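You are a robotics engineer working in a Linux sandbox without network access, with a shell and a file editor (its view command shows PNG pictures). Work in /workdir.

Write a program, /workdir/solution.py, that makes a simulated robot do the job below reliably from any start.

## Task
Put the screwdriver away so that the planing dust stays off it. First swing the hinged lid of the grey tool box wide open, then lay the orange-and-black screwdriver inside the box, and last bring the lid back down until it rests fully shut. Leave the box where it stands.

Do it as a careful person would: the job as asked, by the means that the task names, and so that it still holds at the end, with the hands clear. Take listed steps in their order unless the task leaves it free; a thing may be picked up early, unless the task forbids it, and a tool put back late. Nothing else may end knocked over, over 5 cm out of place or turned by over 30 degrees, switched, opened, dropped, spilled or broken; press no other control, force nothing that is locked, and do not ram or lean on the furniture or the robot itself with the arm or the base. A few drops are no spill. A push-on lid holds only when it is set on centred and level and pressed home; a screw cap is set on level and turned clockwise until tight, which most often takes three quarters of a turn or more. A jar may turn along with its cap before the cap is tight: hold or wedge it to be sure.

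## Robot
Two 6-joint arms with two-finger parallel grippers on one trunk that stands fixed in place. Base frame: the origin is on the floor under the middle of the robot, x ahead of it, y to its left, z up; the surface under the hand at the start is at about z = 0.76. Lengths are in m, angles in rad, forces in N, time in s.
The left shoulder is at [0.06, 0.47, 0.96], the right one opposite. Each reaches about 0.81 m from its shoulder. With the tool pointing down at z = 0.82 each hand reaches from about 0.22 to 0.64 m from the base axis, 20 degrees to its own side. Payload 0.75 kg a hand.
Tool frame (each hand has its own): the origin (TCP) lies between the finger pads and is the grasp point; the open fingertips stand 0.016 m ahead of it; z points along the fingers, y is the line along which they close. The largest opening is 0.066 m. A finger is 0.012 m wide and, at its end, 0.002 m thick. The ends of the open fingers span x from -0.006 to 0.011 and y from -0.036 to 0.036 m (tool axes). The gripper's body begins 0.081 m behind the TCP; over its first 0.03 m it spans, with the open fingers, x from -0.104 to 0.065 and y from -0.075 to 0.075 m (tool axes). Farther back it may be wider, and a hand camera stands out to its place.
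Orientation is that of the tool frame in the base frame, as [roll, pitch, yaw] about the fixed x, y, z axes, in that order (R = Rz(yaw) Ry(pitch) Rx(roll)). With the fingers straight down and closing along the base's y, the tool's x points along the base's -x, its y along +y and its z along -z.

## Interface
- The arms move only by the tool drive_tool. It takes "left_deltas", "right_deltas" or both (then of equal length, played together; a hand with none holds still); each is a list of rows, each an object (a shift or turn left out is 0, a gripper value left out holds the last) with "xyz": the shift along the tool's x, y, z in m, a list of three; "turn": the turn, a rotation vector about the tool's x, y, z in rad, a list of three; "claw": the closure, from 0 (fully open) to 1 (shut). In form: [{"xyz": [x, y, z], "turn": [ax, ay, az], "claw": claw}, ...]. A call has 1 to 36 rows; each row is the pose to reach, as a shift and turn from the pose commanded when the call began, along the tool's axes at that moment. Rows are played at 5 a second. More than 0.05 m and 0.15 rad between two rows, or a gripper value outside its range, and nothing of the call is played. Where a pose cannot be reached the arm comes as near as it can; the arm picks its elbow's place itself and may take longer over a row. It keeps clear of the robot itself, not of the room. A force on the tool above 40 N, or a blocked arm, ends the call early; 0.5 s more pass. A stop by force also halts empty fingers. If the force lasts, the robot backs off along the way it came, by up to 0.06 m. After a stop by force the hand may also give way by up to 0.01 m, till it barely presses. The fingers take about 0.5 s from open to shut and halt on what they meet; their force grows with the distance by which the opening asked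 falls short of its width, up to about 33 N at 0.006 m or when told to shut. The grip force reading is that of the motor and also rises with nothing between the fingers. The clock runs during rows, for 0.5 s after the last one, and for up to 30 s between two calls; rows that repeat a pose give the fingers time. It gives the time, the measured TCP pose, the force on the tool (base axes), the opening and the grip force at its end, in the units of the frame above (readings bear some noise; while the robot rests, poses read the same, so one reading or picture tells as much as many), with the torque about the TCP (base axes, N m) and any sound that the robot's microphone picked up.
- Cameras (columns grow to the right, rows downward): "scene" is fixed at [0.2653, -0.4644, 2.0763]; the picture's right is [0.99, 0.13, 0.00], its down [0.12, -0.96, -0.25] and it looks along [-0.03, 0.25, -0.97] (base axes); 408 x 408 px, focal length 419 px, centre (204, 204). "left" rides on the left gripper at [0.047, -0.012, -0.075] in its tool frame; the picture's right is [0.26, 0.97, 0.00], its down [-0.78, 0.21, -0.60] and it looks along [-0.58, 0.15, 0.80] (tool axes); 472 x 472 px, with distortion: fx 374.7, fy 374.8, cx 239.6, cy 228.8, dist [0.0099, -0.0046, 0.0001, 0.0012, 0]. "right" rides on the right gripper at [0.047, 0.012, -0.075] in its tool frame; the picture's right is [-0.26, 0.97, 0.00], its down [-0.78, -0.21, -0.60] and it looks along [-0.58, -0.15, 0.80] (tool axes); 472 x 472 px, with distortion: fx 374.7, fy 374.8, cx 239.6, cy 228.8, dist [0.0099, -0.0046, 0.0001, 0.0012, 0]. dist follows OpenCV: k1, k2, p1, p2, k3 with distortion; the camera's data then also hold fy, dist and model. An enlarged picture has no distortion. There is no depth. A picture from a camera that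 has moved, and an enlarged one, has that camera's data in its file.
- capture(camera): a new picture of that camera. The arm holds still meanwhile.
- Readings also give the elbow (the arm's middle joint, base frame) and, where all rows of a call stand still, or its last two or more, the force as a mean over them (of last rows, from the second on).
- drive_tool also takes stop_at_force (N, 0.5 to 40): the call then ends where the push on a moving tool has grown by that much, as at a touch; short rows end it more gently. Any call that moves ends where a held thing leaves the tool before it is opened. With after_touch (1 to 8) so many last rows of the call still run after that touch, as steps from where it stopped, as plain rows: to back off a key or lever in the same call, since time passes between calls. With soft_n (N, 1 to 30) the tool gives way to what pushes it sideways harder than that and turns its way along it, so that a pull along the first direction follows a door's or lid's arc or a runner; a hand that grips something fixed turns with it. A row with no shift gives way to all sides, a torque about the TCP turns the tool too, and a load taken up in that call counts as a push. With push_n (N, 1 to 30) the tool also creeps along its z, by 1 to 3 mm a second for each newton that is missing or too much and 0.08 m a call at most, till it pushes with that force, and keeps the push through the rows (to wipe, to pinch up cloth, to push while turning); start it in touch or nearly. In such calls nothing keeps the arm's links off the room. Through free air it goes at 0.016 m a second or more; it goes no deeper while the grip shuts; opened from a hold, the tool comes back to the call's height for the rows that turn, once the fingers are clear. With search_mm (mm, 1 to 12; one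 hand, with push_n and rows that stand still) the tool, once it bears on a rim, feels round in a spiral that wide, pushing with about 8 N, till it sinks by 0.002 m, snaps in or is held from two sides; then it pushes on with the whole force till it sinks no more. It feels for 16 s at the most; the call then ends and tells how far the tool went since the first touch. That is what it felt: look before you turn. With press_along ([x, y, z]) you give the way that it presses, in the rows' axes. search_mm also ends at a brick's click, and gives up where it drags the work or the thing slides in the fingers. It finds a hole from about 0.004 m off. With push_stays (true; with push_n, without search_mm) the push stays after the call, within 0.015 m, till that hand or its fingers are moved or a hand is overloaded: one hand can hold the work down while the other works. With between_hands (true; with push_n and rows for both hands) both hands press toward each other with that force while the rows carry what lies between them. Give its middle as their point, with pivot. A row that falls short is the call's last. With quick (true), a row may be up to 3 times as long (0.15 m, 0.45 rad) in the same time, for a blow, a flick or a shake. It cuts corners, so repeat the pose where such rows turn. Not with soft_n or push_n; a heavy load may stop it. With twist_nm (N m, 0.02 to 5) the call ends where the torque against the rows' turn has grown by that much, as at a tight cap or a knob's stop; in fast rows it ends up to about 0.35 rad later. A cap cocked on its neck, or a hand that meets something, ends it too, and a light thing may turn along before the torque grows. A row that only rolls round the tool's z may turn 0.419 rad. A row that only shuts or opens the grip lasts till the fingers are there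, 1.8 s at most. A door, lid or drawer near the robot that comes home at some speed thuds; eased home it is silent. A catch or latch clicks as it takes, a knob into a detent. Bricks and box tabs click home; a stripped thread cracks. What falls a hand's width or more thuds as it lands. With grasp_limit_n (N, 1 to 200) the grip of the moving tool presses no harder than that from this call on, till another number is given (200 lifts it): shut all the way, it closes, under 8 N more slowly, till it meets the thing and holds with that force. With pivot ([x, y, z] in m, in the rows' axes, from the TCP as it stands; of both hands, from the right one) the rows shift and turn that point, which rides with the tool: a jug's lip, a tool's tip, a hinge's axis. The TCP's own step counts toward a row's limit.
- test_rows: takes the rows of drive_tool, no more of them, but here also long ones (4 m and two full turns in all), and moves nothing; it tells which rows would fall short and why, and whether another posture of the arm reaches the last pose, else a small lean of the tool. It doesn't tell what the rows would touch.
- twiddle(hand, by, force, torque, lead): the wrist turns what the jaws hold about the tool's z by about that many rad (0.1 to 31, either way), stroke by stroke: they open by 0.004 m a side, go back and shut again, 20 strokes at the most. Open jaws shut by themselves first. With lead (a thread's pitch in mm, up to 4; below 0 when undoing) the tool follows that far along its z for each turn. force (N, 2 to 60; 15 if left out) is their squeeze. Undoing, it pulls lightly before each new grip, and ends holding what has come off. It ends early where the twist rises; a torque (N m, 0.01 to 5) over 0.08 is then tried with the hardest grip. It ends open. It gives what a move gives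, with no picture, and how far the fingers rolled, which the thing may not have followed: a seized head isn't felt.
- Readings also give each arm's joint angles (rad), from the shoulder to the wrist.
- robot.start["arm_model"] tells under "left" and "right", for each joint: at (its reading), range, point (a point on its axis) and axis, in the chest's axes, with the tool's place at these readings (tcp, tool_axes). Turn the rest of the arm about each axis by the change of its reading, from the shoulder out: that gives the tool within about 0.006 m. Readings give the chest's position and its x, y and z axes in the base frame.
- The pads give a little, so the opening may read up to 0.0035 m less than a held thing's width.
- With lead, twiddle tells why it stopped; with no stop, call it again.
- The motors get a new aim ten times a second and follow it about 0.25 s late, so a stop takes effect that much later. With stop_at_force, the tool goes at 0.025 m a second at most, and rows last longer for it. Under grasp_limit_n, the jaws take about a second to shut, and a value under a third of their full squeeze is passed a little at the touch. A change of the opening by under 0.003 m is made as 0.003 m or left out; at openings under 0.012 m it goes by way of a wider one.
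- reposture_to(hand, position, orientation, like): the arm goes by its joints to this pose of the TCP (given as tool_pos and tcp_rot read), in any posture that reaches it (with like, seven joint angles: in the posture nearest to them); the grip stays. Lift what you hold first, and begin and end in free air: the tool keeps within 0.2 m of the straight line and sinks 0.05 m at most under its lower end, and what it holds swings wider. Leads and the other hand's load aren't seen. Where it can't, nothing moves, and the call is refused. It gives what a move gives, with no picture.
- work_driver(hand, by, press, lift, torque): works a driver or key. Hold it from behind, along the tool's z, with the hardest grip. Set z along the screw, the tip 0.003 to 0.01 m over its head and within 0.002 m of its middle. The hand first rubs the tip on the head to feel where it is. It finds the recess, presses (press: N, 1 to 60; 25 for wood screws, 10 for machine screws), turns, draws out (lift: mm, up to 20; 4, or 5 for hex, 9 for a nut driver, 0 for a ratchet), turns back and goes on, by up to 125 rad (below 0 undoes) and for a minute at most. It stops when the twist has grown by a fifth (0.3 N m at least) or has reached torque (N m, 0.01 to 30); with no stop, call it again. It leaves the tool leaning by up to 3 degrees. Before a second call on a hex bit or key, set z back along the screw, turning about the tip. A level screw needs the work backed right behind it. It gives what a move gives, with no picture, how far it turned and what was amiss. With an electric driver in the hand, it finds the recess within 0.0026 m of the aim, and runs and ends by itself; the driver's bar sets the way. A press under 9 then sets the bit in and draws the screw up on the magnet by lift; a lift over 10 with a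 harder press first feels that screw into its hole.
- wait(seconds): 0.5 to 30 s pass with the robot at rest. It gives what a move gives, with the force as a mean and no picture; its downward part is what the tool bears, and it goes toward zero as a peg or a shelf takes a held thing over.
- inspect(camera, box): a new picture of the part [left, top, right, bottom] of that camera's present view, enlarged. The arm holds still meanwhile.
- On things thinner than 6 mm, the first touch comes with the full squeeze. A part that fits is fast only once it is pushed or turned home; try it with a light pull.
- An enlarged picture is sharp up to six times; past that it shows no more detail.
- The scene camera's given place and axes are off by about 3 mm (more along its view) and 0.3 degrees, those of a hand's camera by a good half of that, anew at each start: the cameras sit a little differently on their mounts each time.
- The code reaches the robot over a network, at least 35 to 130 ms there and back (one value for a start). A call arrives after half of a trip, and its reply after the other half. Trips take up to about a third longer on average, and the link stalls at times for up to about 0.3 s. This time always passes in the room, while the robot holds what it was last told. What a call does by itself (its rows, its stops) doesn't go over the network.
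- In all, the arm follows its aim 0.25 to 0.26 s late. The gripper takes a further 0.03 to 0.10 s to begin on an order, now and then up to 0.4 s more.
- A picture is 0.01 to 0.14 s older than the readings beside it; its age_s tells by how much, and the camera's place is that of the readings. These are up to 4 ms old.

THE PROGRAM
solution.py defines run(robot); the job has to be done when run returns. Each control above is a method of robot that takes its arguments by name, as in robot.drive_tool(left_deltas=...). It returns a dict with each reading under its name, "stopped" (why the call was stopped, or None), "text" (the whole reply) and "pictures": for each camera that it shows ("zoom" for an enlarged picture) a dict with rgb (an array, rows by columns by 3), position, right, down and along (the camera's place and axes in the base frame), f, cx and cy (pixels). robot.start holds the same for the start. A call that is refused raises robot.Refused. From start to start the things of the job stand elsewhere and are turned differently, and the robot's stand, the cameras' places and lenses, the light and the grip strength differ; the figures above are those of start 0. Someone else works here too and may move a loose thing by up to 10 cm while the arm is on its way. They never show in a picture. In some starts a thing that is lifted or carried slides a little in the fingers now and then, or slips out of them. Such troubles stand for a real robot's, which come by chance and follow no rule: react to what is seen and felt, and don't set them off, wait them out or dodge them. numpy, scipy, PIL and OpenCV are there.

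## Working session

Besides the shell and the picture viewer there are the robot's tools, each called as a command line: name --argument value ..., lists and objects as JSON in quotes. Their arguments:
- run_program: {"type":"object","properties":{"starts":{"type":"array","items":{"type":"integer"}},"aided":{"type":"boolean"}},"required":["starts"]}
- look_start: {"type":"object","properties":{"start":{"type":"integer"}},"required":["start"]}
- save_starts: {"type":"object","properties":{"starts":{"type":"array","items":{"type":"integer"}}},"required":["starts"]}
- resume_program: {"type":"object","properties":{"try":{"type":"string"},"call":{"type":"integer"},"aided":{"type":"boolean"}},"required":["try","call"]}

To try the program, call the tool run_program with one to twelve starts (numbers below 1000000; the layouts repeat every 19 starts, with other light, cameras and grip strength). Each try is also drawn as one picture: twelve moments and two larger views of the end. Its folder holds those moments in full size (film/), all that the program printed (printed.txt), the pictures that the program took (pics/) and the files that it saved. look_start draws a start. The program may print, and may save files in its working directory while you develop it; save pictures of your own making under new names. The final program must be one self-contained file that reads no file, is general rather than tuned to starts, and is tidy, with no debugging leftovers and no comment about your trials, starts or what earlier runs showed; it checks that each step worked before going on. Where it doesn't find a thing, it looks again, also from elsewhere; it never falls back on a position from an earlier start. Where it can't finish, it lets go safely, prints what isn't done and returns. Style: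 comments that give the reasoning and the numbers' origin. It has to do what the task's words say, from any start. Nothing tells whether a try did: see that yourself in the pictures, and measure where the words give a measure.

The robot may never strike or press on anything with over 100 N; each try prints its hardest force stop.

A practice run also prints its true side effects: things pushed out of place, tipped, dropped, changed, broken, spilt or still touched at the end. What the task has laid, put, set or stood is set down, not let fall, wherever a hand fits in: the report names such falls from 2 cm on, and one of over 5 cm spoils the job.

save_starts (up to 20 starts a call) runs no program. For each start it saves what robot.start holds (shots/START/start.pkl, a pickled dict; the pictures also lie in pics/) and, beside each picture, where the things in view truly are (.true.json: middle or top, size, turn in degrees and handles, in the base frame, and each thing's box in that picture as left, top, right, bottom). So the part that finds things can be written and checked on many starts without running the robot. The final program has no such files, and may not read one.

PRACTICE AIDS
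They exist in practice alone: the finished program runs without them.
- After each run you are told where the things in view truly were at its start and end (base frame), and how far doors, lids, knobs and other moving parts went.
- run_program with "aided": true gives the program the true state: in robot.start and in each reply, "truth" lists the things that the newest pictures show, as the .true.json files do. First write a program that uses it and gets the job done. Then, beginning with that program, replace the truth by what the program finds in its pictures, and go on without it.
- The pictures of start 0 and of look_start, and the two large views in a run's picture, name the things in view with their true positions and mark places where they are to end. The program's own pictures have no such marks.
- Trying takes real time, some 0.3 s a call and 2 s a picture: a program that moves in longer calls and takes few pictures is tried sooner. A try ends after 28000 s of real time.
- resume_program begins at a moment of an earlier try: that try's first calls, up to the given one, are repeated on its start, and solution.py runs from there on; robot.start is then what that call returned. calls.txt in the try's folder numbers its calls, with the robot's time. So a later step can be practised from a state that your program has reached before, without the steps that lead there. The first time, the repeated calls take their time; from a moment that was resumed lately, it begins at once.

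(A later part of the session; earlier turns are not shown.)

```bash
cd /workdir && cat visx.py && cat exp19.py
```

```text
from scipy import ndimage as ndi
M0={'W': 0.1038, 'L': 0.2, 'Wb': 0.0976, 'Lb': 0.1941, 'rc': 0.0144, 'zs': 0.124, 'zb': 0.0028, 'top': 0.179, 'pz': 0.1811, 'rt': 0.0132, 'tap': 0.0017, 'lx': -0.1083, 'lyo': 0.1322, 'lyi': 0.0922, 'lzt': 0.1437, 'lzb': 0.117, 'bx': -0.1078, 'byo': 0.1352, 'byi': 0.0894, 'bzb': 0.0938, 'tx': -0.1098, 'tz': 0.1295, 'tr': 0.0042, 'ty': 0.0348, 'px': 0.065, 'pyi': 0.0998, 'pyo': 0.1806, 'hz': 0.203, 'hr': 0.009, 'rxt': -0.1057, 'rxb': -0.1045, 'ryo': 0.156, 'ryi': 0.1443, 'r2o': 0.1314, 'r2i': 0.1194, 'rzt': 0.1067}
def segs(m):
    g=type('g',(),m); S=[]
    def add(name,A,B,n,r=0,bright=(0,0,0),w=1,lim=.12): S.append((A,B,n,r,bright,w,lim,name))
    F=(-1,0,0); U=(0,0,1)
    for y0,y1 in ((-.18,-.145),(-.08,-.04),(.04,.08),(.145,.18)): add('seam',(-g.W,y0,g.zs),(-g.W,y1,g.zs),F,bright=U,w=1.5)
    add('bot',(-g.Wb,-.11,g.zb),(-g.Wb,.11,g.zb),F,bright=(0,0,-1),w=.5)
    add('tabb',(g.tx+g.tr,-.027,g.tz),(g.tx+g.tr,.027,g.tz),(-.5,0,-1),g.tr,bright=(.5,0,1),w=1.5,lim=.2)
    add('tabt',(-g.W,-.027,g.tz+g.tr),(-g.W,.027,g.tz+g.tr),(-1,0,1),bright=(-1,0,-1),lim=.7)
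    for s in (1,-1):
        Y=(0,s,0)
        add('tabe',(g.tx+g.tr,s*(g.ty-g.tr),g.tz-.0015),(g.tx+g.tr,s*(g.ty-g.tr),g.tz+.0015),(-.5,s,0),g.tr,bright=(0,-s,0),w=2,lim=.6)
        add('seame',(-.08,s*g.L,g.zs),(.08,s*g.L,g.zs),Y,bright=U)
        add('bote',(-.08,s*g.Lb,g.zb),(.08,s*g.Lb,g.zb),Y,bright=(0,0,-1),w=.5)
        add('latch',(g.lx,s*(g.lyi+.003),g.lzt),(g.lx,s*(g.lyo-.003),g.lzt),F)
        add('latch',(g.bx,s*(g.byi+.003),g.bzb),(g.bx,s*(g.byo-.003),g.bzb),F)
        for y in (g.lyi,g.lyo): add('latch',(g.lx,s*y,.128),(g.lx,s*y,g.lzt-.002),F,w=2)
        for y in (g.byi,g.byo): add('latch',(g.bx,s*y,g.bzb+.002),(g.bx,s*y,.114),F,w=2)
        rx=lambda z:g.rxb+(g.rxt-g.rxb)*z/.11
        for y,z in ((g.ryo,.105),(g.ryi,.105),(g.r2o,.085),(g.r2i,.085)): add('rib',(rx(.015),s*y,.015),(rx(z),s*y,z),F,w=.4,lim=.4)
        add('ribt',(g.rxt,s*(g.ryo-.002),g.rzt),(g.rxt,s*(g.ryi+.002),g.rzt),F,lim=.4)
        for x in (-g.px,g.px): add('panel',(x,s*(g.pyi+.01),g.pz),(x,s*(g.pyo-.01),g.pz),U,lim=.15)
        for y in (g.pyi,g.pyo): add('panel',(-.054,s*y,g.pz),(.054,s*y,g.pz),U,lim=.15)
        add('sil',(s*(g.W-g.rt-g.tap),-.175,g.top-g.rt),(s*(g.W-g.rt-g.tap),.175,g.top-g.rt),(s,0,1),g.rt,lim=.72,w=.7)
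        add('sil',(-.075,s*(g.L-g.rt-g.tap),g.top-g.rt),(.075,s*(g.L-g.rt-g.tap),g.top-g.rt),(0,s,1),g.rt,lim=.72)
        for t in (1,-1):
            add('corner',(t*(g.Wb-g.rc),s*(g.Lb-g.rc),.01),(t*(g.W-g.rc),s*(g.L-g.rc),.118),(t,s,0),g.rc,lim=.72,w=.7)
            add('corner',(t*(g.W-g.rc),s*(g.L-g.rc),.128),(t*(g.W-g.rc-g.tap),s*(g.L-g.rc-g.tap),.165),(t,s,0),g.rc,lim=.72)
    return S
NK=[max(2,int(np.linalg.norm(np.subtract(s[1],s[0]))/0.004)) for s in segs(M0)]
class Model:
    def __init__(s,m):
        S=segs(m); rep=lambda j:np.repeat(np.array([e[j] for e in S],float),NK,0)
        A,B=rep(0),rep(1); f=np.concatenate([np.linspace(0,1,k) for k in NK])[:,None]
        s.P=A+f*(B-A); s.T=(B-A)/np.linalg.norm(B-A,axis=1)[:,None]; s.N=rep(2); s.N/=np.linalg.norm(s.N,axis=1)[:,None]
        s.r,s.br,s.w,s.lim=rep(3),rep(4),rep(5),rep(6); s.name=np.repeat([e[7] for e in S],NK)
    def at(s,c):
        v=c-s.P; full=v/np.linalg.norm(v,axis=1)[:,None]; v=v-s.T*(v*s.T).sum(1)[:,None]; d=np.linalg.norm(v,axis=1); v/=d[:,None]
        w=np.cross(s.T,v); w*=np.sign((w*s.N).sum(1))[:,None]; k=np.minimum(s.r/d,.9)[:,None]; e=w*np.sqrt(1-k*k)+v*k
        vis=np.where(s.r>0,(e*s.N).sum(1),(full*s.N).sum(1))>s.lim
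        vis&=~(np.char.startswith(s.name,'tab')&(c[0]>-.11))
        return s.P+e*s.r[:,None],vis
def undist(p):
    if 'dist' not in p: return p['rgb']
    K=np.array([[p['f'],0,p['cx']-.5],[0,p['fy'],p['cy']-.5],[0,0,1]])
    return cv2.undistort(p['rgb'],K,p['dist'])
def finger_mask(side,shape,gap):
    m=np.zeros(shape[:2],'uint8')
    if side in('left','right'):
        polys=([(0,92),(120,92),(124,140),(0,320)],[(342,195),(356,160),(472,212),(472,472),(390,472)]) if gap>.06 else ([(0,130),(240,130),(472,200),(472,472),(0,472)],)
        for poly in polys:
            poly=np.array(poly)
            if side=='right': poly=np.c_[479-poly[:,0],poly[:,1]]; poly[poly[:,0]<10,0]=0
            cv2.fillPoly(m,[poly.astype('int32')],1)
        m=cv2.dilate(m,np.ones((13,13)))
    m[:4]=m[-4:]=1; m[:,:4]=m[:,-4:]=1
    return m>0
class View:
    def __init__(s,side,p,o,Rb,gap=.066):
        s.side,s.p=side,p; s.rgb=undist(p); s.mask=finger_mask(side,s.rgb.shape,gap)
        s.g=np.log(s.rgb.astype('float32').mean(2)+15)
        s.grad={k:[ndi.gaussian_filter(s.g,k,order=o_)*k**.5*~s.mask for o_ in((0,1),(1,0))] for k in (1.2,2.5)}
        U,_,Vt=np.linalg.svd(np.column_stack([p['right'],p['down'],p['along']]))
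        s.R0=Rb.T@U@Vt; s.c0=Rb.T@(p['position']-o); s.x=np.zeros(6)
        s.piv=s.c0+s.R0@np.array([0,-.015,.088]) if side!='scene' else s.c0
        s.sig=np.r_[[.009]*3,[.06]*3] if side!='scene' else np.r_[[.004]*3,[.006]*3]
    def pose(s,x=None):
        x=s.x if x is None else x; Q=rotv(x[3:])
        return s.piv+Q@(s.c0-s.piv)+x[:3],Q@s.R0
    def proj(s,X,x=None):
        c,R=s.pose(x); Y=(X-c)@R; z=np.maximum(Y[...,2:],1e-3); p=s.p
        return np.array([p['cx'],p['cy']])-.5+Y[...,:2]/z*[p['f'],p.get('fy',p['f'])]
    def geom(s,M,x):
        c,R=s.pose(x); X,vis=M.at(c); uv=s.proj(X,x); t=s.proj(X+M.T*1e-3,x)-uv; ln=np.linalg.norm(t,axis=1)+1e-9; t/=ln[:,None]; n=np.c_[-t[:,1],t[:,0]]
        pol=np.sign(((s.proj(X+M.br*1e-3,x)-uv)*n).sum(1))*(np.abs(M.br).sum(1)>0)
        vis&=((X-c)@R)[:,2]>.03
        return X,uv,t,n,pol,vis,M.w*np.clip(ln*4/8,.15,1.5)
    def step(s,M,x,rng,k=1.2):
        X,uv,t,n,pol,vis,w=s.geom(M,x); h=s.g.shape[0]
        iu=np.clip(uv,0,h-1).astype(int); vis&=~s.mask[iu[:,1],iu[:,0]]
        idx=np.flatnonzero(vis); X,uv,t,n,pol,w=X[idx],uv[idx],t[idx],n[idx],pol[idx],w[idx]
        off=np.linspace(-rng,rng,17); al=np.array([-3,0,3])
        Q=(uv[:,None,None]+n[:,None,None]*off[None,:,None,None]+t[:,None,None]*al[None,None,:,None]).astype('float32').reshape(len(uv),-1,2)
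        gx,gy=[cv2.remap(g,Q,None,cv2.INTER_LINEAR).reshape(len(uv),17,3).mean(2) for g in s.grad[k]]
        G=gx*n[:,:1]+gy*n[:,1:]; G=np.where(pol[:,None]==0,np.abs(G),G*pol[:,None]); C=np.abs(gx*t[:,:1]+gy*t[:,1:])
        G=np.maximum(G-C,0); j=(G*np.exp(-.7*(off/rng)**2)).argmax(1); st=G[np.arange(len(j)),j]
        q=st/(st+.015)*((j>0)&(j<16)); d=off[j]
        return idx,X,uv+n*d[:,None],n,d,q,w
    def refine(s,M,x,sched=((14,2.5),(9,2.5),(6,2.5),(4,1.2),(3,1.2),(3,1.2))):
        for rng,k in sched:
            idx,X,tg,n,d,q,w=s.step(M,x,rng,k)
            if len(idx)<10: return x,-1e3
            J=np.stack([((s.proj(X,x+e*1e-5)-s.proj(X,x))*n).sum(1)/1e-5 for e in np.eye(6)],1); dx=np.zeros(6)
            for _ in range(4):
                r=d-J@dx; W=w*q*q/(1+(r/(rng/3))**2)/(rng/2)**2
                dx=np.linalg.solve(J.T@(J*W[:,None])+np.diag(1/s.sig**2),J.T@(W*d)-x/s.sig**2)
            x=x+dx
        idx,X,tg,n,d,q,w=s.hit=s.step(M,x,3)
        s.cov=np.linalg.inv(J.T@(J*W[:,None])+np.diag(1/s.sig**2)); good=q*np.exp(-.5*(d/1.5)**2); s.share=(w*good).sum()/w.sum()
        return x,(w*(good-.15)).sum()-.5*((x/s.sig)**2).sum()
    def coarse(s,M,n=2500,keep=25):
        X,uv,t,nn,pol,vis,w=s.geom(M,np.zeros(6)); h=s.g.shape[0]; vis&=(uv>-80).all(1)&(uv<h+80).all(1)
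        gx,gy=s.grad[2.5]; ang=np.arange(24)*np.pi/12; maps=[]
        for a in ang:
            G=np.maximum(gx*np.cos(a)+gy*np.sin(a)-1.5*np.abs(gy*np.cos(a)-gx*np.sin(a)),0); G=cv2.dilate((G/(G+.02)).astype('float32'),np.ones((7,7)))
            maps.append(np.pad(np.where(s.mask,.15,G)[::3,::3],70,constant_values=.15))
        maps=np.array(maps); maps=np.concatenate([maps,np.maximum(maps,np.roll(maps,12,0))*.85]); cand=[]; S=7
        for a in np.radians(np.arange(-10,10.1,2.5)):
          for bx in np.radians([-6,-2,2,6]):
           for by in np.radians([-6,-2,2,6]):
            for dz in (-.012,0,.012):
                x=np.r_[s.R0[:,2]*dz,s.R0@[bx,by,a]]; X_=X[vis]; uv=s.proj(X_,x); t=s.proj(X_+M.T[vis]*1e-3,x)-uv
                b=(np.round((np.arctan2(t[:,0],-t[:,1])+np.pi*(pol[vis]<0))*12/np.pi).astype(int)%24)+24*(pol[vis]==0)
                iu=np.clip(np.round(uv/3).astype(int)+70,2*S,maps.shape[1]-2*S-1); o=np.arange(-2*S,2*S+1,2)
                sc=np.tensordot(w[vis],maps[b[:,None,None],iu[:,1,None,None]+o[:,None],iu[:,0,None,None]+o],1)
                dist=np.median(((X_-s.c0)@s.R0)[:,2]); i,j=np.unravel_index(sc.argmax(),sc.shape); x[:3]-=s.R0[:,:2]@np.array([o[j],o[i]])*3*dist/s.p['f']
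                cand.append((sc.max()-.5*((x/s.sig)**2).sum(),x))
        cand.sort(key=lambda c:-c[0]); fits=[s.refine(M,c[1]) for c in cand[:keep]]
        s.x,s.score=s.refine(M,max(fits,key=lambda f:f[1])[0],((3,1.2),)*2)
    def draw(s,M,k=1.2):
        im=cv2.resize((255*(s.rgb/255.)**.6).astype('uint8'),None,fx=k,fy=k); idx,X,tg,n,d,q,w=s.step(M,s.x,3)
        for u,o in zip(s.proj(X),q*np.exp(-.5*(d/1.5)**2)): cv2.circle(im,tuple(int(round(a)) for a in (u+.5)*k-.5),1,(0,255,0) if o>.25 else (255,0,0),-1)
        return im
ndi = ndimage; rotv = turn
MODEL = Model(M0)
def look(h, coarse=False):
    rig = h.rig; pic = rig.call('capture', camera=h.side)['pictures'][h.side]
    Rb = h.error_rot.T @ rig.box_rot; o = h.read_pos - Rb @ h.pos
    v = View(h.side, pic, o, Rb, h.gap)
    if coarse: v.coarse(MODEL)
    else: v.sig = v.sig / 2; v.x, v.score = v.refine(MODEL, np.zeros(6))
    c, Rc = v.pose(); Rb2 = Rb @ v.R0 @ Rc.T
    p = c + Rb2.T @ (h.read_pos - pic['position'])
    h.error_rot = rig.box_rot @ Rb2.T; h.error_pos = rig.box_pos + rig.box_rot @ p - h.read_pos
    if v.share < .55: print('  look', h.side, (v.x[:3] * 1000).round(1), np.degrees(v.x[3:]).round(1), v.share)
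HINGE = vec(0.106, 0, 0.124)
def on_lid(p, deg): return HINGE + about_y(deg) @ (p - HINGE)
def run(robot):
    rig = Rig(robot)
    try: go(rig, rig.left, rig.right)
    finally: dump(rig)
def go(rig, A, B):
    rig.call('capture', camera='scene'); rig.box_pos, rig.box_rot = true_box(rig)
    S = lambda t, *h: say(rig, t, *(h or (A,)))
    def shots(*cams):
        for c in cams: rig.call('capture', camera=c)
    yaw = np.degrees(rotvec(rig.box_rot)[2])
    RB = side_on(90 - min(yaw, 0) / 2, 8); pB = vec(-0.068, -0.2, 0.108) - RB[:, 2] * TIP
    B.swing_to(*B.as_read(pB + [0, -0.08, 0.2], RB)); B.go(pB + [0, -0.07, 0.03], RB); look(B, True)
    RA = side_on(0, 20); pA = vec(-0.104, 0, 0.1205) - RA @ [0, -JAW, TIP]
    A.swing_to(*A.as_read(pA + [-0.08, 0, 0.15], RA)); A.go(pA + [-0.07, 0, 0.04], RA); look(A, True)
    for d in ([-0.035, 0, 0.025], [-0.015, 0, 0.012]): A.go(pA + d, RA, step=0.01); look(A)
    B.go(pB + [0, -0.025, 0.01], RB, step=0.01); look(B)
    B.go(pB + [0, -0.005, 0], RB, step=0.005, claw=SHUT)
    for k in range(3):
        A.go(pA + [-0.014, 0, 0], RA, step=0.004); look(A)
        if (A.pos - pA)[2] < 0.0015: break
    for k in range(3):
        A.shift([0.002 + (pA - A.pos)[0], 0, 0], step=0.004); look(A)
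        if (A.pos - pA)[0] > -0.002: break
    A.grip(SHUT); S('pinched')
    if not 0.054 < A.gap < 0.063: return
    p0, R0 = A.pos, A.rot
    both = lambda a, b: rig.drive({A: A.aim_by(a), B: B.aim_by(b)}, step=0.003)
    both([0, 0, 0.016], [0, 0.022, -0.003])
    for k in range(1, 11):
        F = A.reading('force')[2]
        ok = both([0, 0, 0.008], [0, 0.0015, -0.003 if k < 3 else -0.001])
        if thing(rig, 'tool box lid')['now'] > 1 or not ok or thing(rig, 'tool box')['tilt'] > 4: break
    S('pop %d %.0f' % (k, F), A, B)
    if thing(rig, 'tool box lid')['now'] < 1: return
    B.reach(pB + [0, -0.03, 0.035], RB, within=0.008)
    for deg in (12, 20, 27): A.go(on_lid(p0, deg), about_y(deg * 0.7) @ R0, step=0.008)
    S('lifted')
    def rod(h, deg, out=0.0):
        if h is B: R = side_on(np.interp(deg, [20, 60], [90 - min(yaw, 0) / 2, 80]), 8); p = vec(-0.06, -0.168, 0.124 - np.interp(deg, [30, 90], [0.02, 0.012]))
        else: R = side_on(-78, 8) @ about_z(180); p = vec(-0.055, 0.165, 0.181 + 0.012)
        return on_lid(p, deg) - R[:, 2] * (TIP + out), R
    def end_view(h):
        s = 1 if h is A else -1
        return vec(-0.085, s * 0.31, 0.18), side_on(-90 * s, 12) @ about_z(180 * (h is A))
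    B.reach(*rod(B, 22, 0.05)); B.go(*rod(B, 22), step=0.01); B.reach(*rod(B, 26), step=0.005); S('prop', B)
    A.grip(OPEN); A.shift(A.rot @ [0, -0.005, -0.03], step=0.006); A.shift([-0.04, 0, 0.03]); S('A off')
    A.shift([-0.02, 0.15, 0.06]); A.forget(); p, R = end_view(A); A.swing_to(*A.as_read(p + [0, 0.03, 0.13], R)); A.go(p, R); shots('left', 'scene'); A.say = None
    print(A.angles.round(2))
    A.go(*rod(A, 70, 0.10)); shots('left'); A.reach(*rod(A, 70), claw=SHUT); S('A in')
    for deg in (34, 42, 50, 58): B.go(*rod(B, deg), step=0.01)
    S('B up', B)
    for deg in (66, 74, 82, 90, 98):
        rig.drive({B: B.aim_for(*rod(B, min(deg, 90))), A: A.aim_for(*rod(A, deg + 11))}, step=0.008); S('both %d' % deg, A, B)
    A.go(*rod(A, 115), step=0.008); S('end'); print(A.angles.round(2), B.angles.round(2))
    rig.drive({B: B.aim_for(*rod(B, 90, 0.1)), A: A.aim_for(*rod(A, 115, 0.1))}); S('out')
    for h in (A, B): h.go(*end_view(h), claw=OPEN)
    shots('left', 'right', 'scene')
    A.go(*rod(A, 115, 0.1), claw=SHUT); B.go(*rod(B, 90, 0.1), claw=SHUT)
    A.reach(*rod(A, 115)); B.reach(*rod(B, 88)); S('in', A, B)
    for deg in (104, 96, 88, 80, 72, 64, 56):
        rig.drive({B: B.aim_for(*rod(B, min(deg - 11, 88))), A: A.aim_for(*rod(A, deg))}, step=0.008); S('both %d' % deg)
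    A.go(*rod(A, 62, 0.1)); S('A out')
    for deg in (37, 29, 21, 14): B.go(*rod(B, deg), step=0.008); S('down %d' % deg, B)
    for out, z in ((0.005, 0.140), (0.015, 0.133), (0.025, 0.129), (0.035, 0.128), (0.06, 0.128)):
        B.go(vec(-0.06, -0.168, z) - RB[:, 2] * (TIP + out), RB, step=0.003); S('draw', B)
```

View /workdir/start0/pics/000_scene.png

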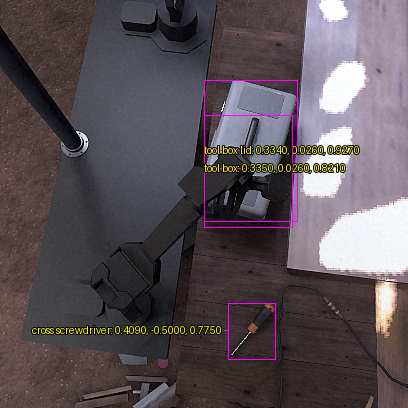

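```bash
cd /workdir && ls runs | tr '\n' ' ' && ls runs/030_start6 runs/030_start6/pics runs/008_start0 runs/008_start0/pics && cat data.py mont.py exp18.py
```

```text
002_start1 003_start17 003_start3 004_start3 005_start12 005_start3 005_start8 006_start3 006_start8 007_start17 008_start0 008_start1 008_start2 008_start3 008_start4 008_start5 008_start6 008_start7 008_start8 008_start9 009_start10 009_start11 009_start12 009_start13 009_start14 009_start15 009_start16 009_start17 009_start18 010_start17 011_start8 012_start8 013_start8 014_start17 015_start8 016_start8 017_start8 018_start8 019_start10 020_start10 021_start10 022_start10 022_start8 023_start8 024_start8 025_start8 026_start0 026_start10 026_start8 027_start0 027_start10 027_start8 028_start0 029_start1 030_start6 runs/008_start0:
calls.txt
film
film.png
log.pkl
pics
printed.txt
solution.py

runs/008_start0/pics:
000_left.json
000_left.png
000_right.json
000_right.png
000_scene.json
000_scene.png
004_scene.json
004_scene.png
005_zoom.json
005_zoom.png
006_zoom.json
006_zoom.png
007_zoom.json
007_zoom.png
008_zoom.json
008_zoom.png

runs/030_start6:
calls.txt
film
film.png
log.pkl
pics
printed.txt
solution.py

runs/030_start6/pics:
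000_left.json
000_left.png
000_right.json
000_right.png
000_scene.json
000_scene.png
001_scene.json
001_scene.png
004_right.json
004_right.png
008_left.json
008_left.png
010_left.json
010_left.png
013_left.json
013_left.png
015_right.json
015_right.png
019_left.json
019_left.png
021_left.json
021_left.png
049_left.json
049_left.png
050_scene.json
050_scene.png
052_left.json
052_left.png
071_left.json
071_left.png
072_right.json
072_right.png
073_scene.json
073_scene.png
import pickle, glob, numpy as np
from lib import *
def load(run): return pickle.load(open(f'runs/{run}/log.pkl','rb'))
def pics(L): return [(k,p,r) for n,kw,r in L[1:] for k,p in r.get('pictures',{}).items()]
def truth_frame(tr):
    """origin on the table under the box centre; x to the back, y to the left"""
    lid=[t for t in tr if t['name']=='tool box lid'][0]
    piv=np.array(lid['pivot']); tab=np.array(lid['handles'][0])
    u=unit((piv-tab)*[1,1,0]); o=((piv+tab)/2+np.array(lid['centre']))/2+u*0.001; o[2]=0.76
    return o, np.column_stack([u,np.cross([0,0,1],u),[0,0,1]])
def rectify(p,o,e1,e2,r1,r2,res):
    A,B=np.meshgrid(np.arange(r1[0],r1[1],res),np.arange(r2[0],r2[1],res))
    uv=project(p,o+A[...,None]*e1+B[...,None]*e2).astype('float32')
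    return cv2.remap(p['rgb'],uv[...,0],uv[...,1],cv2.INTER_CUBIC)
def scene_runs():
    return sorted([g[5:] for g in glob.glob('runs/008_*')+glob.glob('runs/009_*')],key=lambda s:int(s.split('start')[1]))
import sys
from PIL import Image, ImageDraw
def mont(files, out, n=4, size=None, labels=None):
    ims=[Image.open(f).convert('RGB') if isinstance(f,str) else f for f in files]
    if size: ims=[im.resize((size,int(size*im.height/im.width)),Image.LANCZOS) for im in ims]
    w=max(i.width for i in ims); h=max(i.height for i in ims)
    W=Image.new('RGB',(w*min(n,len(ims)),h*((len(ims)+n-1)//n)))
    for j,im in enumerate(ims):
        im=im.copy()
        lab = labels[j] if labels else (files[j].replace('runs/','').replace('pics/','') if isinstance(files[j],str) else '')
        ImageDraw.Draw(im).text((3,3),lab,fill=(255,255,0))
        W.paste(im,((j%n)*w,(j//n)*h))
    W.save(out)
if __name__=='__main__':
    mont(sys.argv[4:], sys.argv[1], int(sys.argv[2]), int(sys.argv[3]) or None)
ndi = ndimage; rotv = turn
MODEL = Model(M0)
def look(h, coarse=False):
    rig = h.rig; pic = rig.call('capture', camera=h.side)['pictures'][h.side]
    Rb = h.error_rot.T @ rig.box_rot; o = h.read_pos - Rb @ h.pos
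    v = View(h.side, pic, o, Rb, h.gap)
    if coarse: v.coarse(MODEL)
    else: v.sig = v.sig / 2; v.x, v.score = v.refine(MODEL, np.zeros(6))
    c, Rc = v.pose(); Rb2 = Rb @ v.R0 @ Rc.T
    p = c + Rb2.T @ (h.read_pos - pic['position'])
    h.error_rot = rig.box_rot @ Rb2.T; h.error_pos = rig.box_pos + rig.box_rot @ p - h.read_pos
    if v.share < .55: print('  look', h.side, (v.x[:3] * 1000).round(1), np.degrees(v.x[3:]).round(1), v.share)
HINGE = vec(0.106, 0, 0.124)
def on_lid(p, deg): return HINGE + about_y(deg) @ (p - HINGE)
def run(robot):
    rig = Rig(robot)
    try: go(rig, rig.left, rig.right)
    finally: dump(rig)
def go(rig, A, B):
    rig.call('capture', camera='scene'); rig.box_pos, rig.box_rot = true_box(rig)
    S = lambda t, *h: say(rig, t, *(h or (A,)))
    def shots(*cams):
        for c in cams: rig.call('capture', camera=c)
    yaw = np.degrees(rotvec(rig.box_rot)[2])
    RB = side_on(90 - min(yaw, 0) / 2, 8); pB = vec(-0.068, -0.2, 0.108) - RB[:, 2] * TIP
    B.swing_to(*B.as_read(pB + [0, -0.08, 0.2], RB)); B.go(pB + [0, -0.07, 0.03], RB); look(B, True)
    RA = side_on(0, 20); pA = vec(-0.104, 0, 0.1205) - RA @ [0, -JAW, TIP]
    A.swing_to(*A.as_read(pA + [-0.08, 0, 0.15], RA)); A.go(pA + [-0.07, 0, 0.04], RA); look(A, True)
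    for d in ([-0.035, 0, 0.025], [-0.015, 0, 0.012]): A.go(pA + d, RA, step=0.01); look(A)
    B.go(pB + [0, -0.025, 0.01], RB, step=0.01); look(B)
    B.go(pB + [0, -0.005, 0], RB, step=0.005, claw=SHUT)
    for k in range(3):
        A.go(pA + [-0.014, 0, 0], RA, step=0.004); look(A)
        if (A.pos - pA)[2] < 0.0015: break
    for k in range(3):
        A.shift([0.002 + (pA - A.pos)[0], 0, 0], step=0.004); look(A)
        if (A.pos - pA)[0] > -0.002: break
    A.grip(SHUT); S('pinched')
    if not 0.054 < A.gap < 0.063: return
    p0, R0 = A.pos, A.rot
    both = lambda a, b: rig.drive({A: A.aim_by(a), B: B.aim_by(b)}, step=0.003)
    both([0, 0, 0.016], [0, 0.022, -0.003])
    for k in range(1, 11):
        F = A.reading('force')[2]
        ok = both([0, 0, 0.008], [0, 0.0015, -0.003 if k < 3 else -0.001])
        if thing(rig, 'tool box lid')['now'] > 1 or not ok or thing(rig, 'tool box')['tilt'] > 4: break
    S('pop %d %.0f' % (k, F), A, B)
    if thing(rig, 'tool box lid')['now'] < 1: return
    B.reach(pB + [0, -0.03, 0.035], RB, within=0.008)
    for deg in (12, 20, 27): A.go(on_lid(p0, deg), about_y(deg * 0.7) @ R0, step=0.008)
    S('lifted')
    prop = lambda deg: on_lid(vec(-0.06, -0.17, 0.124 - 0.022), deg) - RB[:, 2] * TIP
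    B.reach(prop(22) + [0, -0.05, 0], RB); B.go(prop(22), RB, step=0.01); B.reach(prop(25), RB, step=0.005); S('prop', B)
    A.grip(OPEN); A.shift(A.rot @ [0, -0.005, -0.03], step=0.006); A.shift([-0.04, 0, 0]); S('A off')
    for deg in (32, 39, 46): B.go(prop(deg), RB, step=0.008)
    S('B up', B)
    def skirt(deg, out=0.0):
        R = side_on(0, max(deg - 90, -15))
        return on_lid(vec(-0.103, 0.063, 0.136), deg) - R[:, 2] * (0.004 + out), R
    A.reach(*skirt(46, 0.09)); shots('left', 'scene'); A.reach(*skirt(46, 0.045)); shots('left')
    A.go(*skirt(46), step=0.01); shots('left'); S('in'); A.grip(SHUT, 8); S('pinch')
    B.shift([0, -0.06, -0.01], step=0.01); S('B off')
    for deg in range(54, 103, 8):
        A.go(*skirt(deg), step=0.01)
        if deg % 16 == 6: S('up %d' % deg)
    A.grip(OPEN); S('open'); A.go(*skirt(105, 0.1), step=0.015); S('out'); shots('left')
    B.shift([0, -0.05, 0.1]); B.park(); A.shift([-0.05, 0.1, 0.05]); A.park()
    shots('scene')
    pic = rig.readings['pictures']['scene']; d = rig.box_pos + [0.04, 0, 0.15] - pic['position']
    u, v = [c + pic['f'] * (d @ pic[a]) / (d @ pic['along']) for c, a in ((pic['cx'], 'right'), (pic['cy'], 'down'))]
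    w = pic['f'] * 0.32 / (d @ pic['along']); rig.call('inspect', camera='scene', box=[int(max(0, u - w)), int(max(0, v - w)), int(min(408, u + w)), int(min(408, v + w))])
    B.forget(); RD = top_down(90)
    B.swing_to(*B.as_read(vec(0, -0.3, 0.33), RD)); shots('right'); B.go(vec(0, -0.2, 0.26), RD); shots('right'); B.go(vec(0, -0.11, 0.22), RD); shots('right')
    B.grip(0.5); shots('right'); B.go(vec(0, -0.11, 0.15), RD); shots('right'); B.go(vec(0, -0.3, 0.33), RD, claw=OPEN); B.park()
    p, R = skirt(105, 0.16); A.swing_to(*A.as_read(p + [0, 0.05, 0.03], R))
    A.reach(*skirt(105, 0.09)); shots('left'); A.reach(*skirt(105, 0.045)); shots('left')
    A.go(*skirt(105), step=0.01); shots('left'); S('in'); A.grip(SHUT, 8); S('pinch')
    for deg in range(97, 40, -8):
        A.go(*skirt(deg), step=0.01)
        if deg % 16 == 9: S('down %d' % deg)
    def rest(deg, depth=0.022):
        R = side_on(0, np.interp(deg, [8, 41], [8, -15]))
        return on_lid(vec(-0.103, 0.063, 0.124), deg) + R @ [0, JAW, depth - TIP], R
    A.go(*rest(38), step=0.005, claw=OPEN); S('rest'); shots('left')
    for deg in (30, 22, 14, 8): A.go(*rest(deg), step=0.008); S('down %d' % deg)
    shots('left')
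    A.go(*rest(4.5, 0.008), step=0.003); S('draw'); A.go(*rest(3.5, -0.012), step=0.003); S('draw'); A.shift([-0.04, 0, 0.01]); S('clear'); shots('left')
    RP = side_on(0, 45); pP = vec(-0.082, 0.03, 0.179) - RP[:, 2] * TIP
    A.reach(pP + [-0.04, 0, 0.05], RP, within=0.01, claw=SHUT); A.go(pP + [0, 0, 0.015], RP); S('above')
    for k in range(8):
        ok = A.shift([0, 0, -0.01], step=0.005); S('press')
        if not ok or thing(rig, 'tool box lid')['now'] < 0.3: break
    A.reach(pP + [-0.04, 0, 0.05], RP, within=0.01, claw=OPEN); A.go(pA + [-0.05, 0, 0.02], RA); shots('left'); S('end')
```

```bash
cd /workdir && python3 mont.py view/a.png 5 330 $(for i in 0 1 2 3 4 5 6 7 8 9; do echo runs/008_start$i/pics/004_scene.png; done) $(for i in 10 11 12 13 14 15 16 17 18; do echo runs/009_start$i/pics/004_scene.png; done) && python3 mont.py view/b.png 4 400 runs/030_start6/pics/{004_right,008_left,021_left,015_right,049_left,050_scene,052_left,071_left,072_right,073_scene}.png; ls runs/029_start1/pics/*.png
```

```text
runs/029_start1/pics/000_left.png
runs/029_start1/pics/000_right.png
runs/029_start1/pics/000_scene.png
runs/029_start1/pics/001_scene.png
runs/029_start1/pics/004_right.png
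runs/029_start1/pics/008_left.png
runs/029_start1/pics/010_left.png
runs/029_start1/pics/012_left.png
runs/029_start1/pics/015_right.png
runs/029_start1/pics/018_left.png
runs/029_start1/pics/021_left.png
runs/029_start1/pics/049_left.png
runs/029_start1/pics/050_scene.png
runs/029_start1/pics/053_left.png
runs/029_start1/pics/055_left.png
runs/029_start1/pics/070_left.png
runs/029_start1/pics/077_scene.png
runs/029_start1/pics/078_zoom.png
runs/029_start1/pics/080_right.png
runs/029_start1/pics/082_right.png
runs/029_start1/pics/085_right.png
runs/029_start1/pics/087_right.png
runs/029_start1/pics/089_right.png
runs/029_start1/pics/097_left.png
runs/029_start1/pics/099_left.png
runs/029_start1/pics/101_left.png
runs/029_start1/pics/115_left.png
runs/029_start1/pics/120_left.png
runs/029_start1/pics/125_left.png
runs/029_start1/pics/137_left.pngTraceback (most recent call last):
  File "/workdir/mont.py", line 15, in <module>
    mont(sys.argv[4:], sys.argv[1], int(sys.argv[2]), int(sys.argv[3]) or None)
    ~~~~^^^^^^^^^^^^^^^^^^^^^^^^^^^^^^^^^^^^^^^^^^^^^^^^^^^^^^^^^^^^^^^^^^^^^^^
  File "/workdir/mont.py", line 4, in mont
    ims=[Image.open(f).convert('RGB') if isinstance(f,str) else f for f in files]
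         ~~~~~~~~~~^^^
    fp = builtins.open(filename, "rb")
FileNotFoundError: [Errno 2] No such file or directory: 'runs/008_start3/pics/004_scene.png'
```

View /workdir/view/a.png

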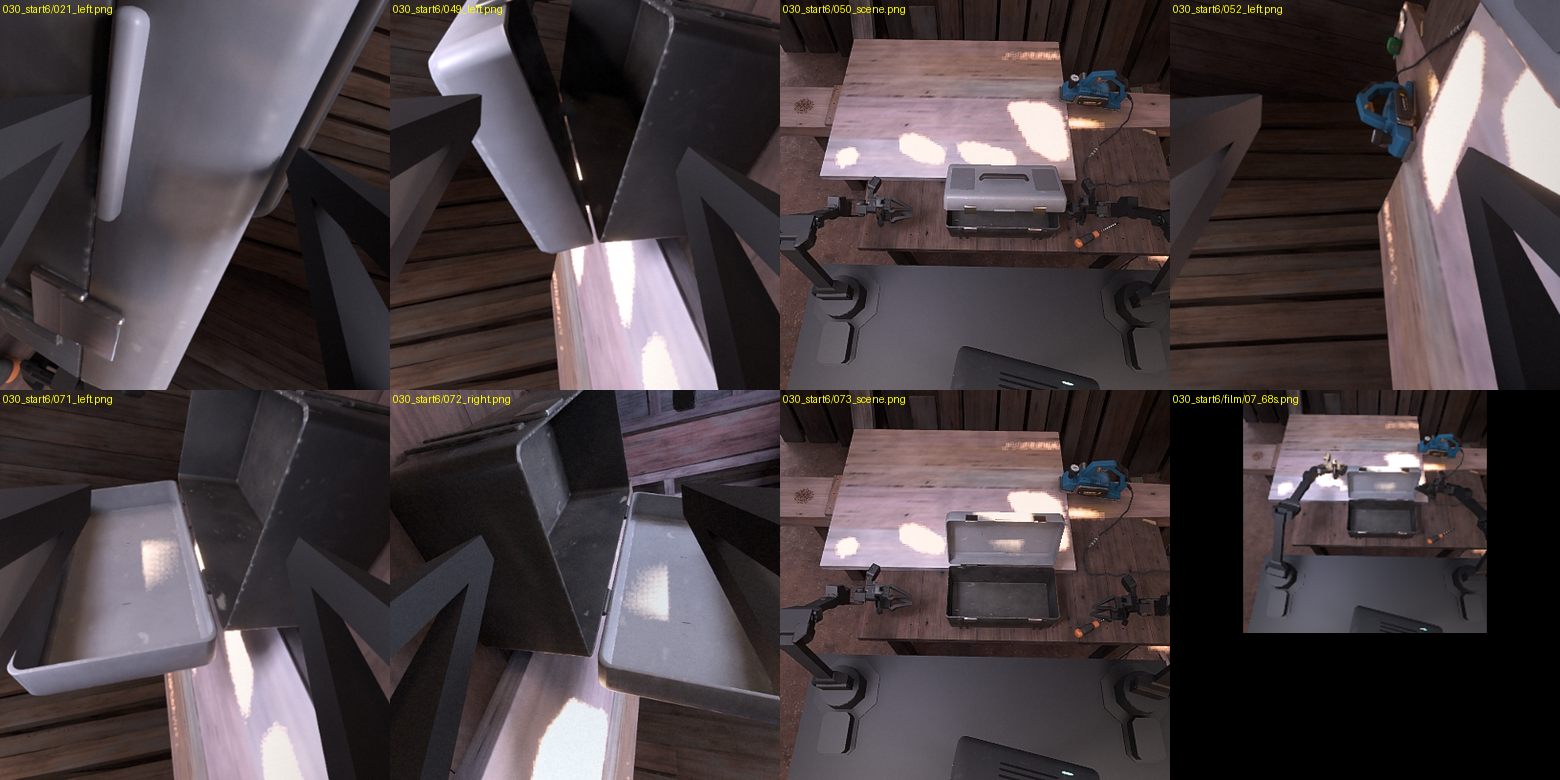

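View /workdir/view/b.png

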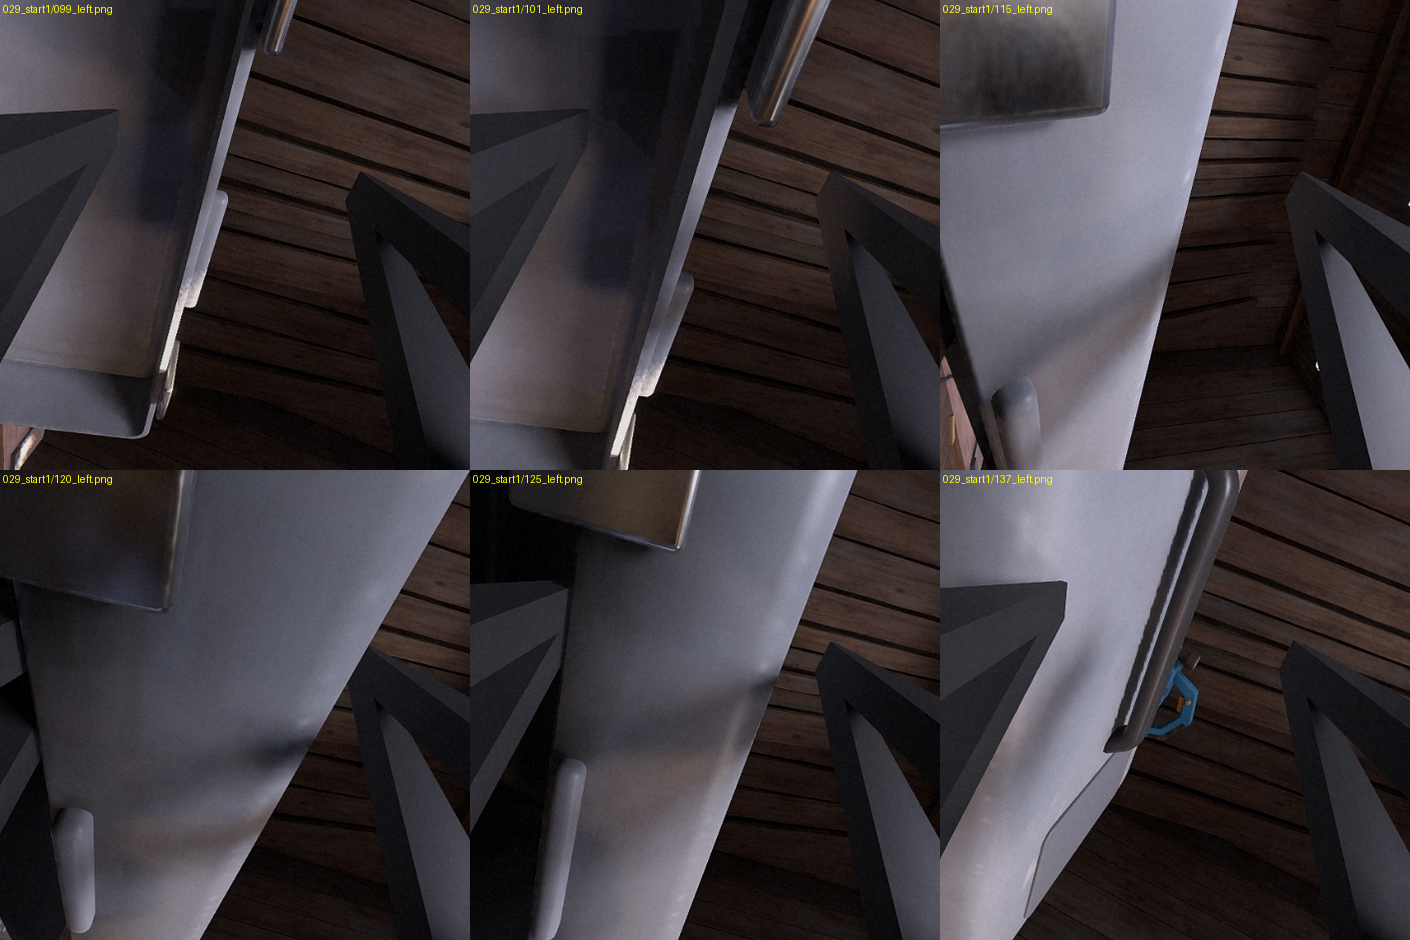

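```bash
cd /workdir && python3 mont.py view/a.png 5 320 $(for i in 0 1 2 3 4 5 6 7 8 9; do ls runs/008_start$i/pics/*_scene.png | tail -1; done) $(for i in 10 11 12 13 14 15 16 17 18; do ls runs/009_start$i/pics/*_scene.png | tail -1; done) && python3 mont.py view/b.png 4 400 runs/030_start6/pics/{004_right,015_right,008_left,013_left}.png runs/029_start1/pics/{078_zoom,080_right,082_right,085_right,087_right,089_right,049_left,050_scene}.png
```

```text
(no output)
```

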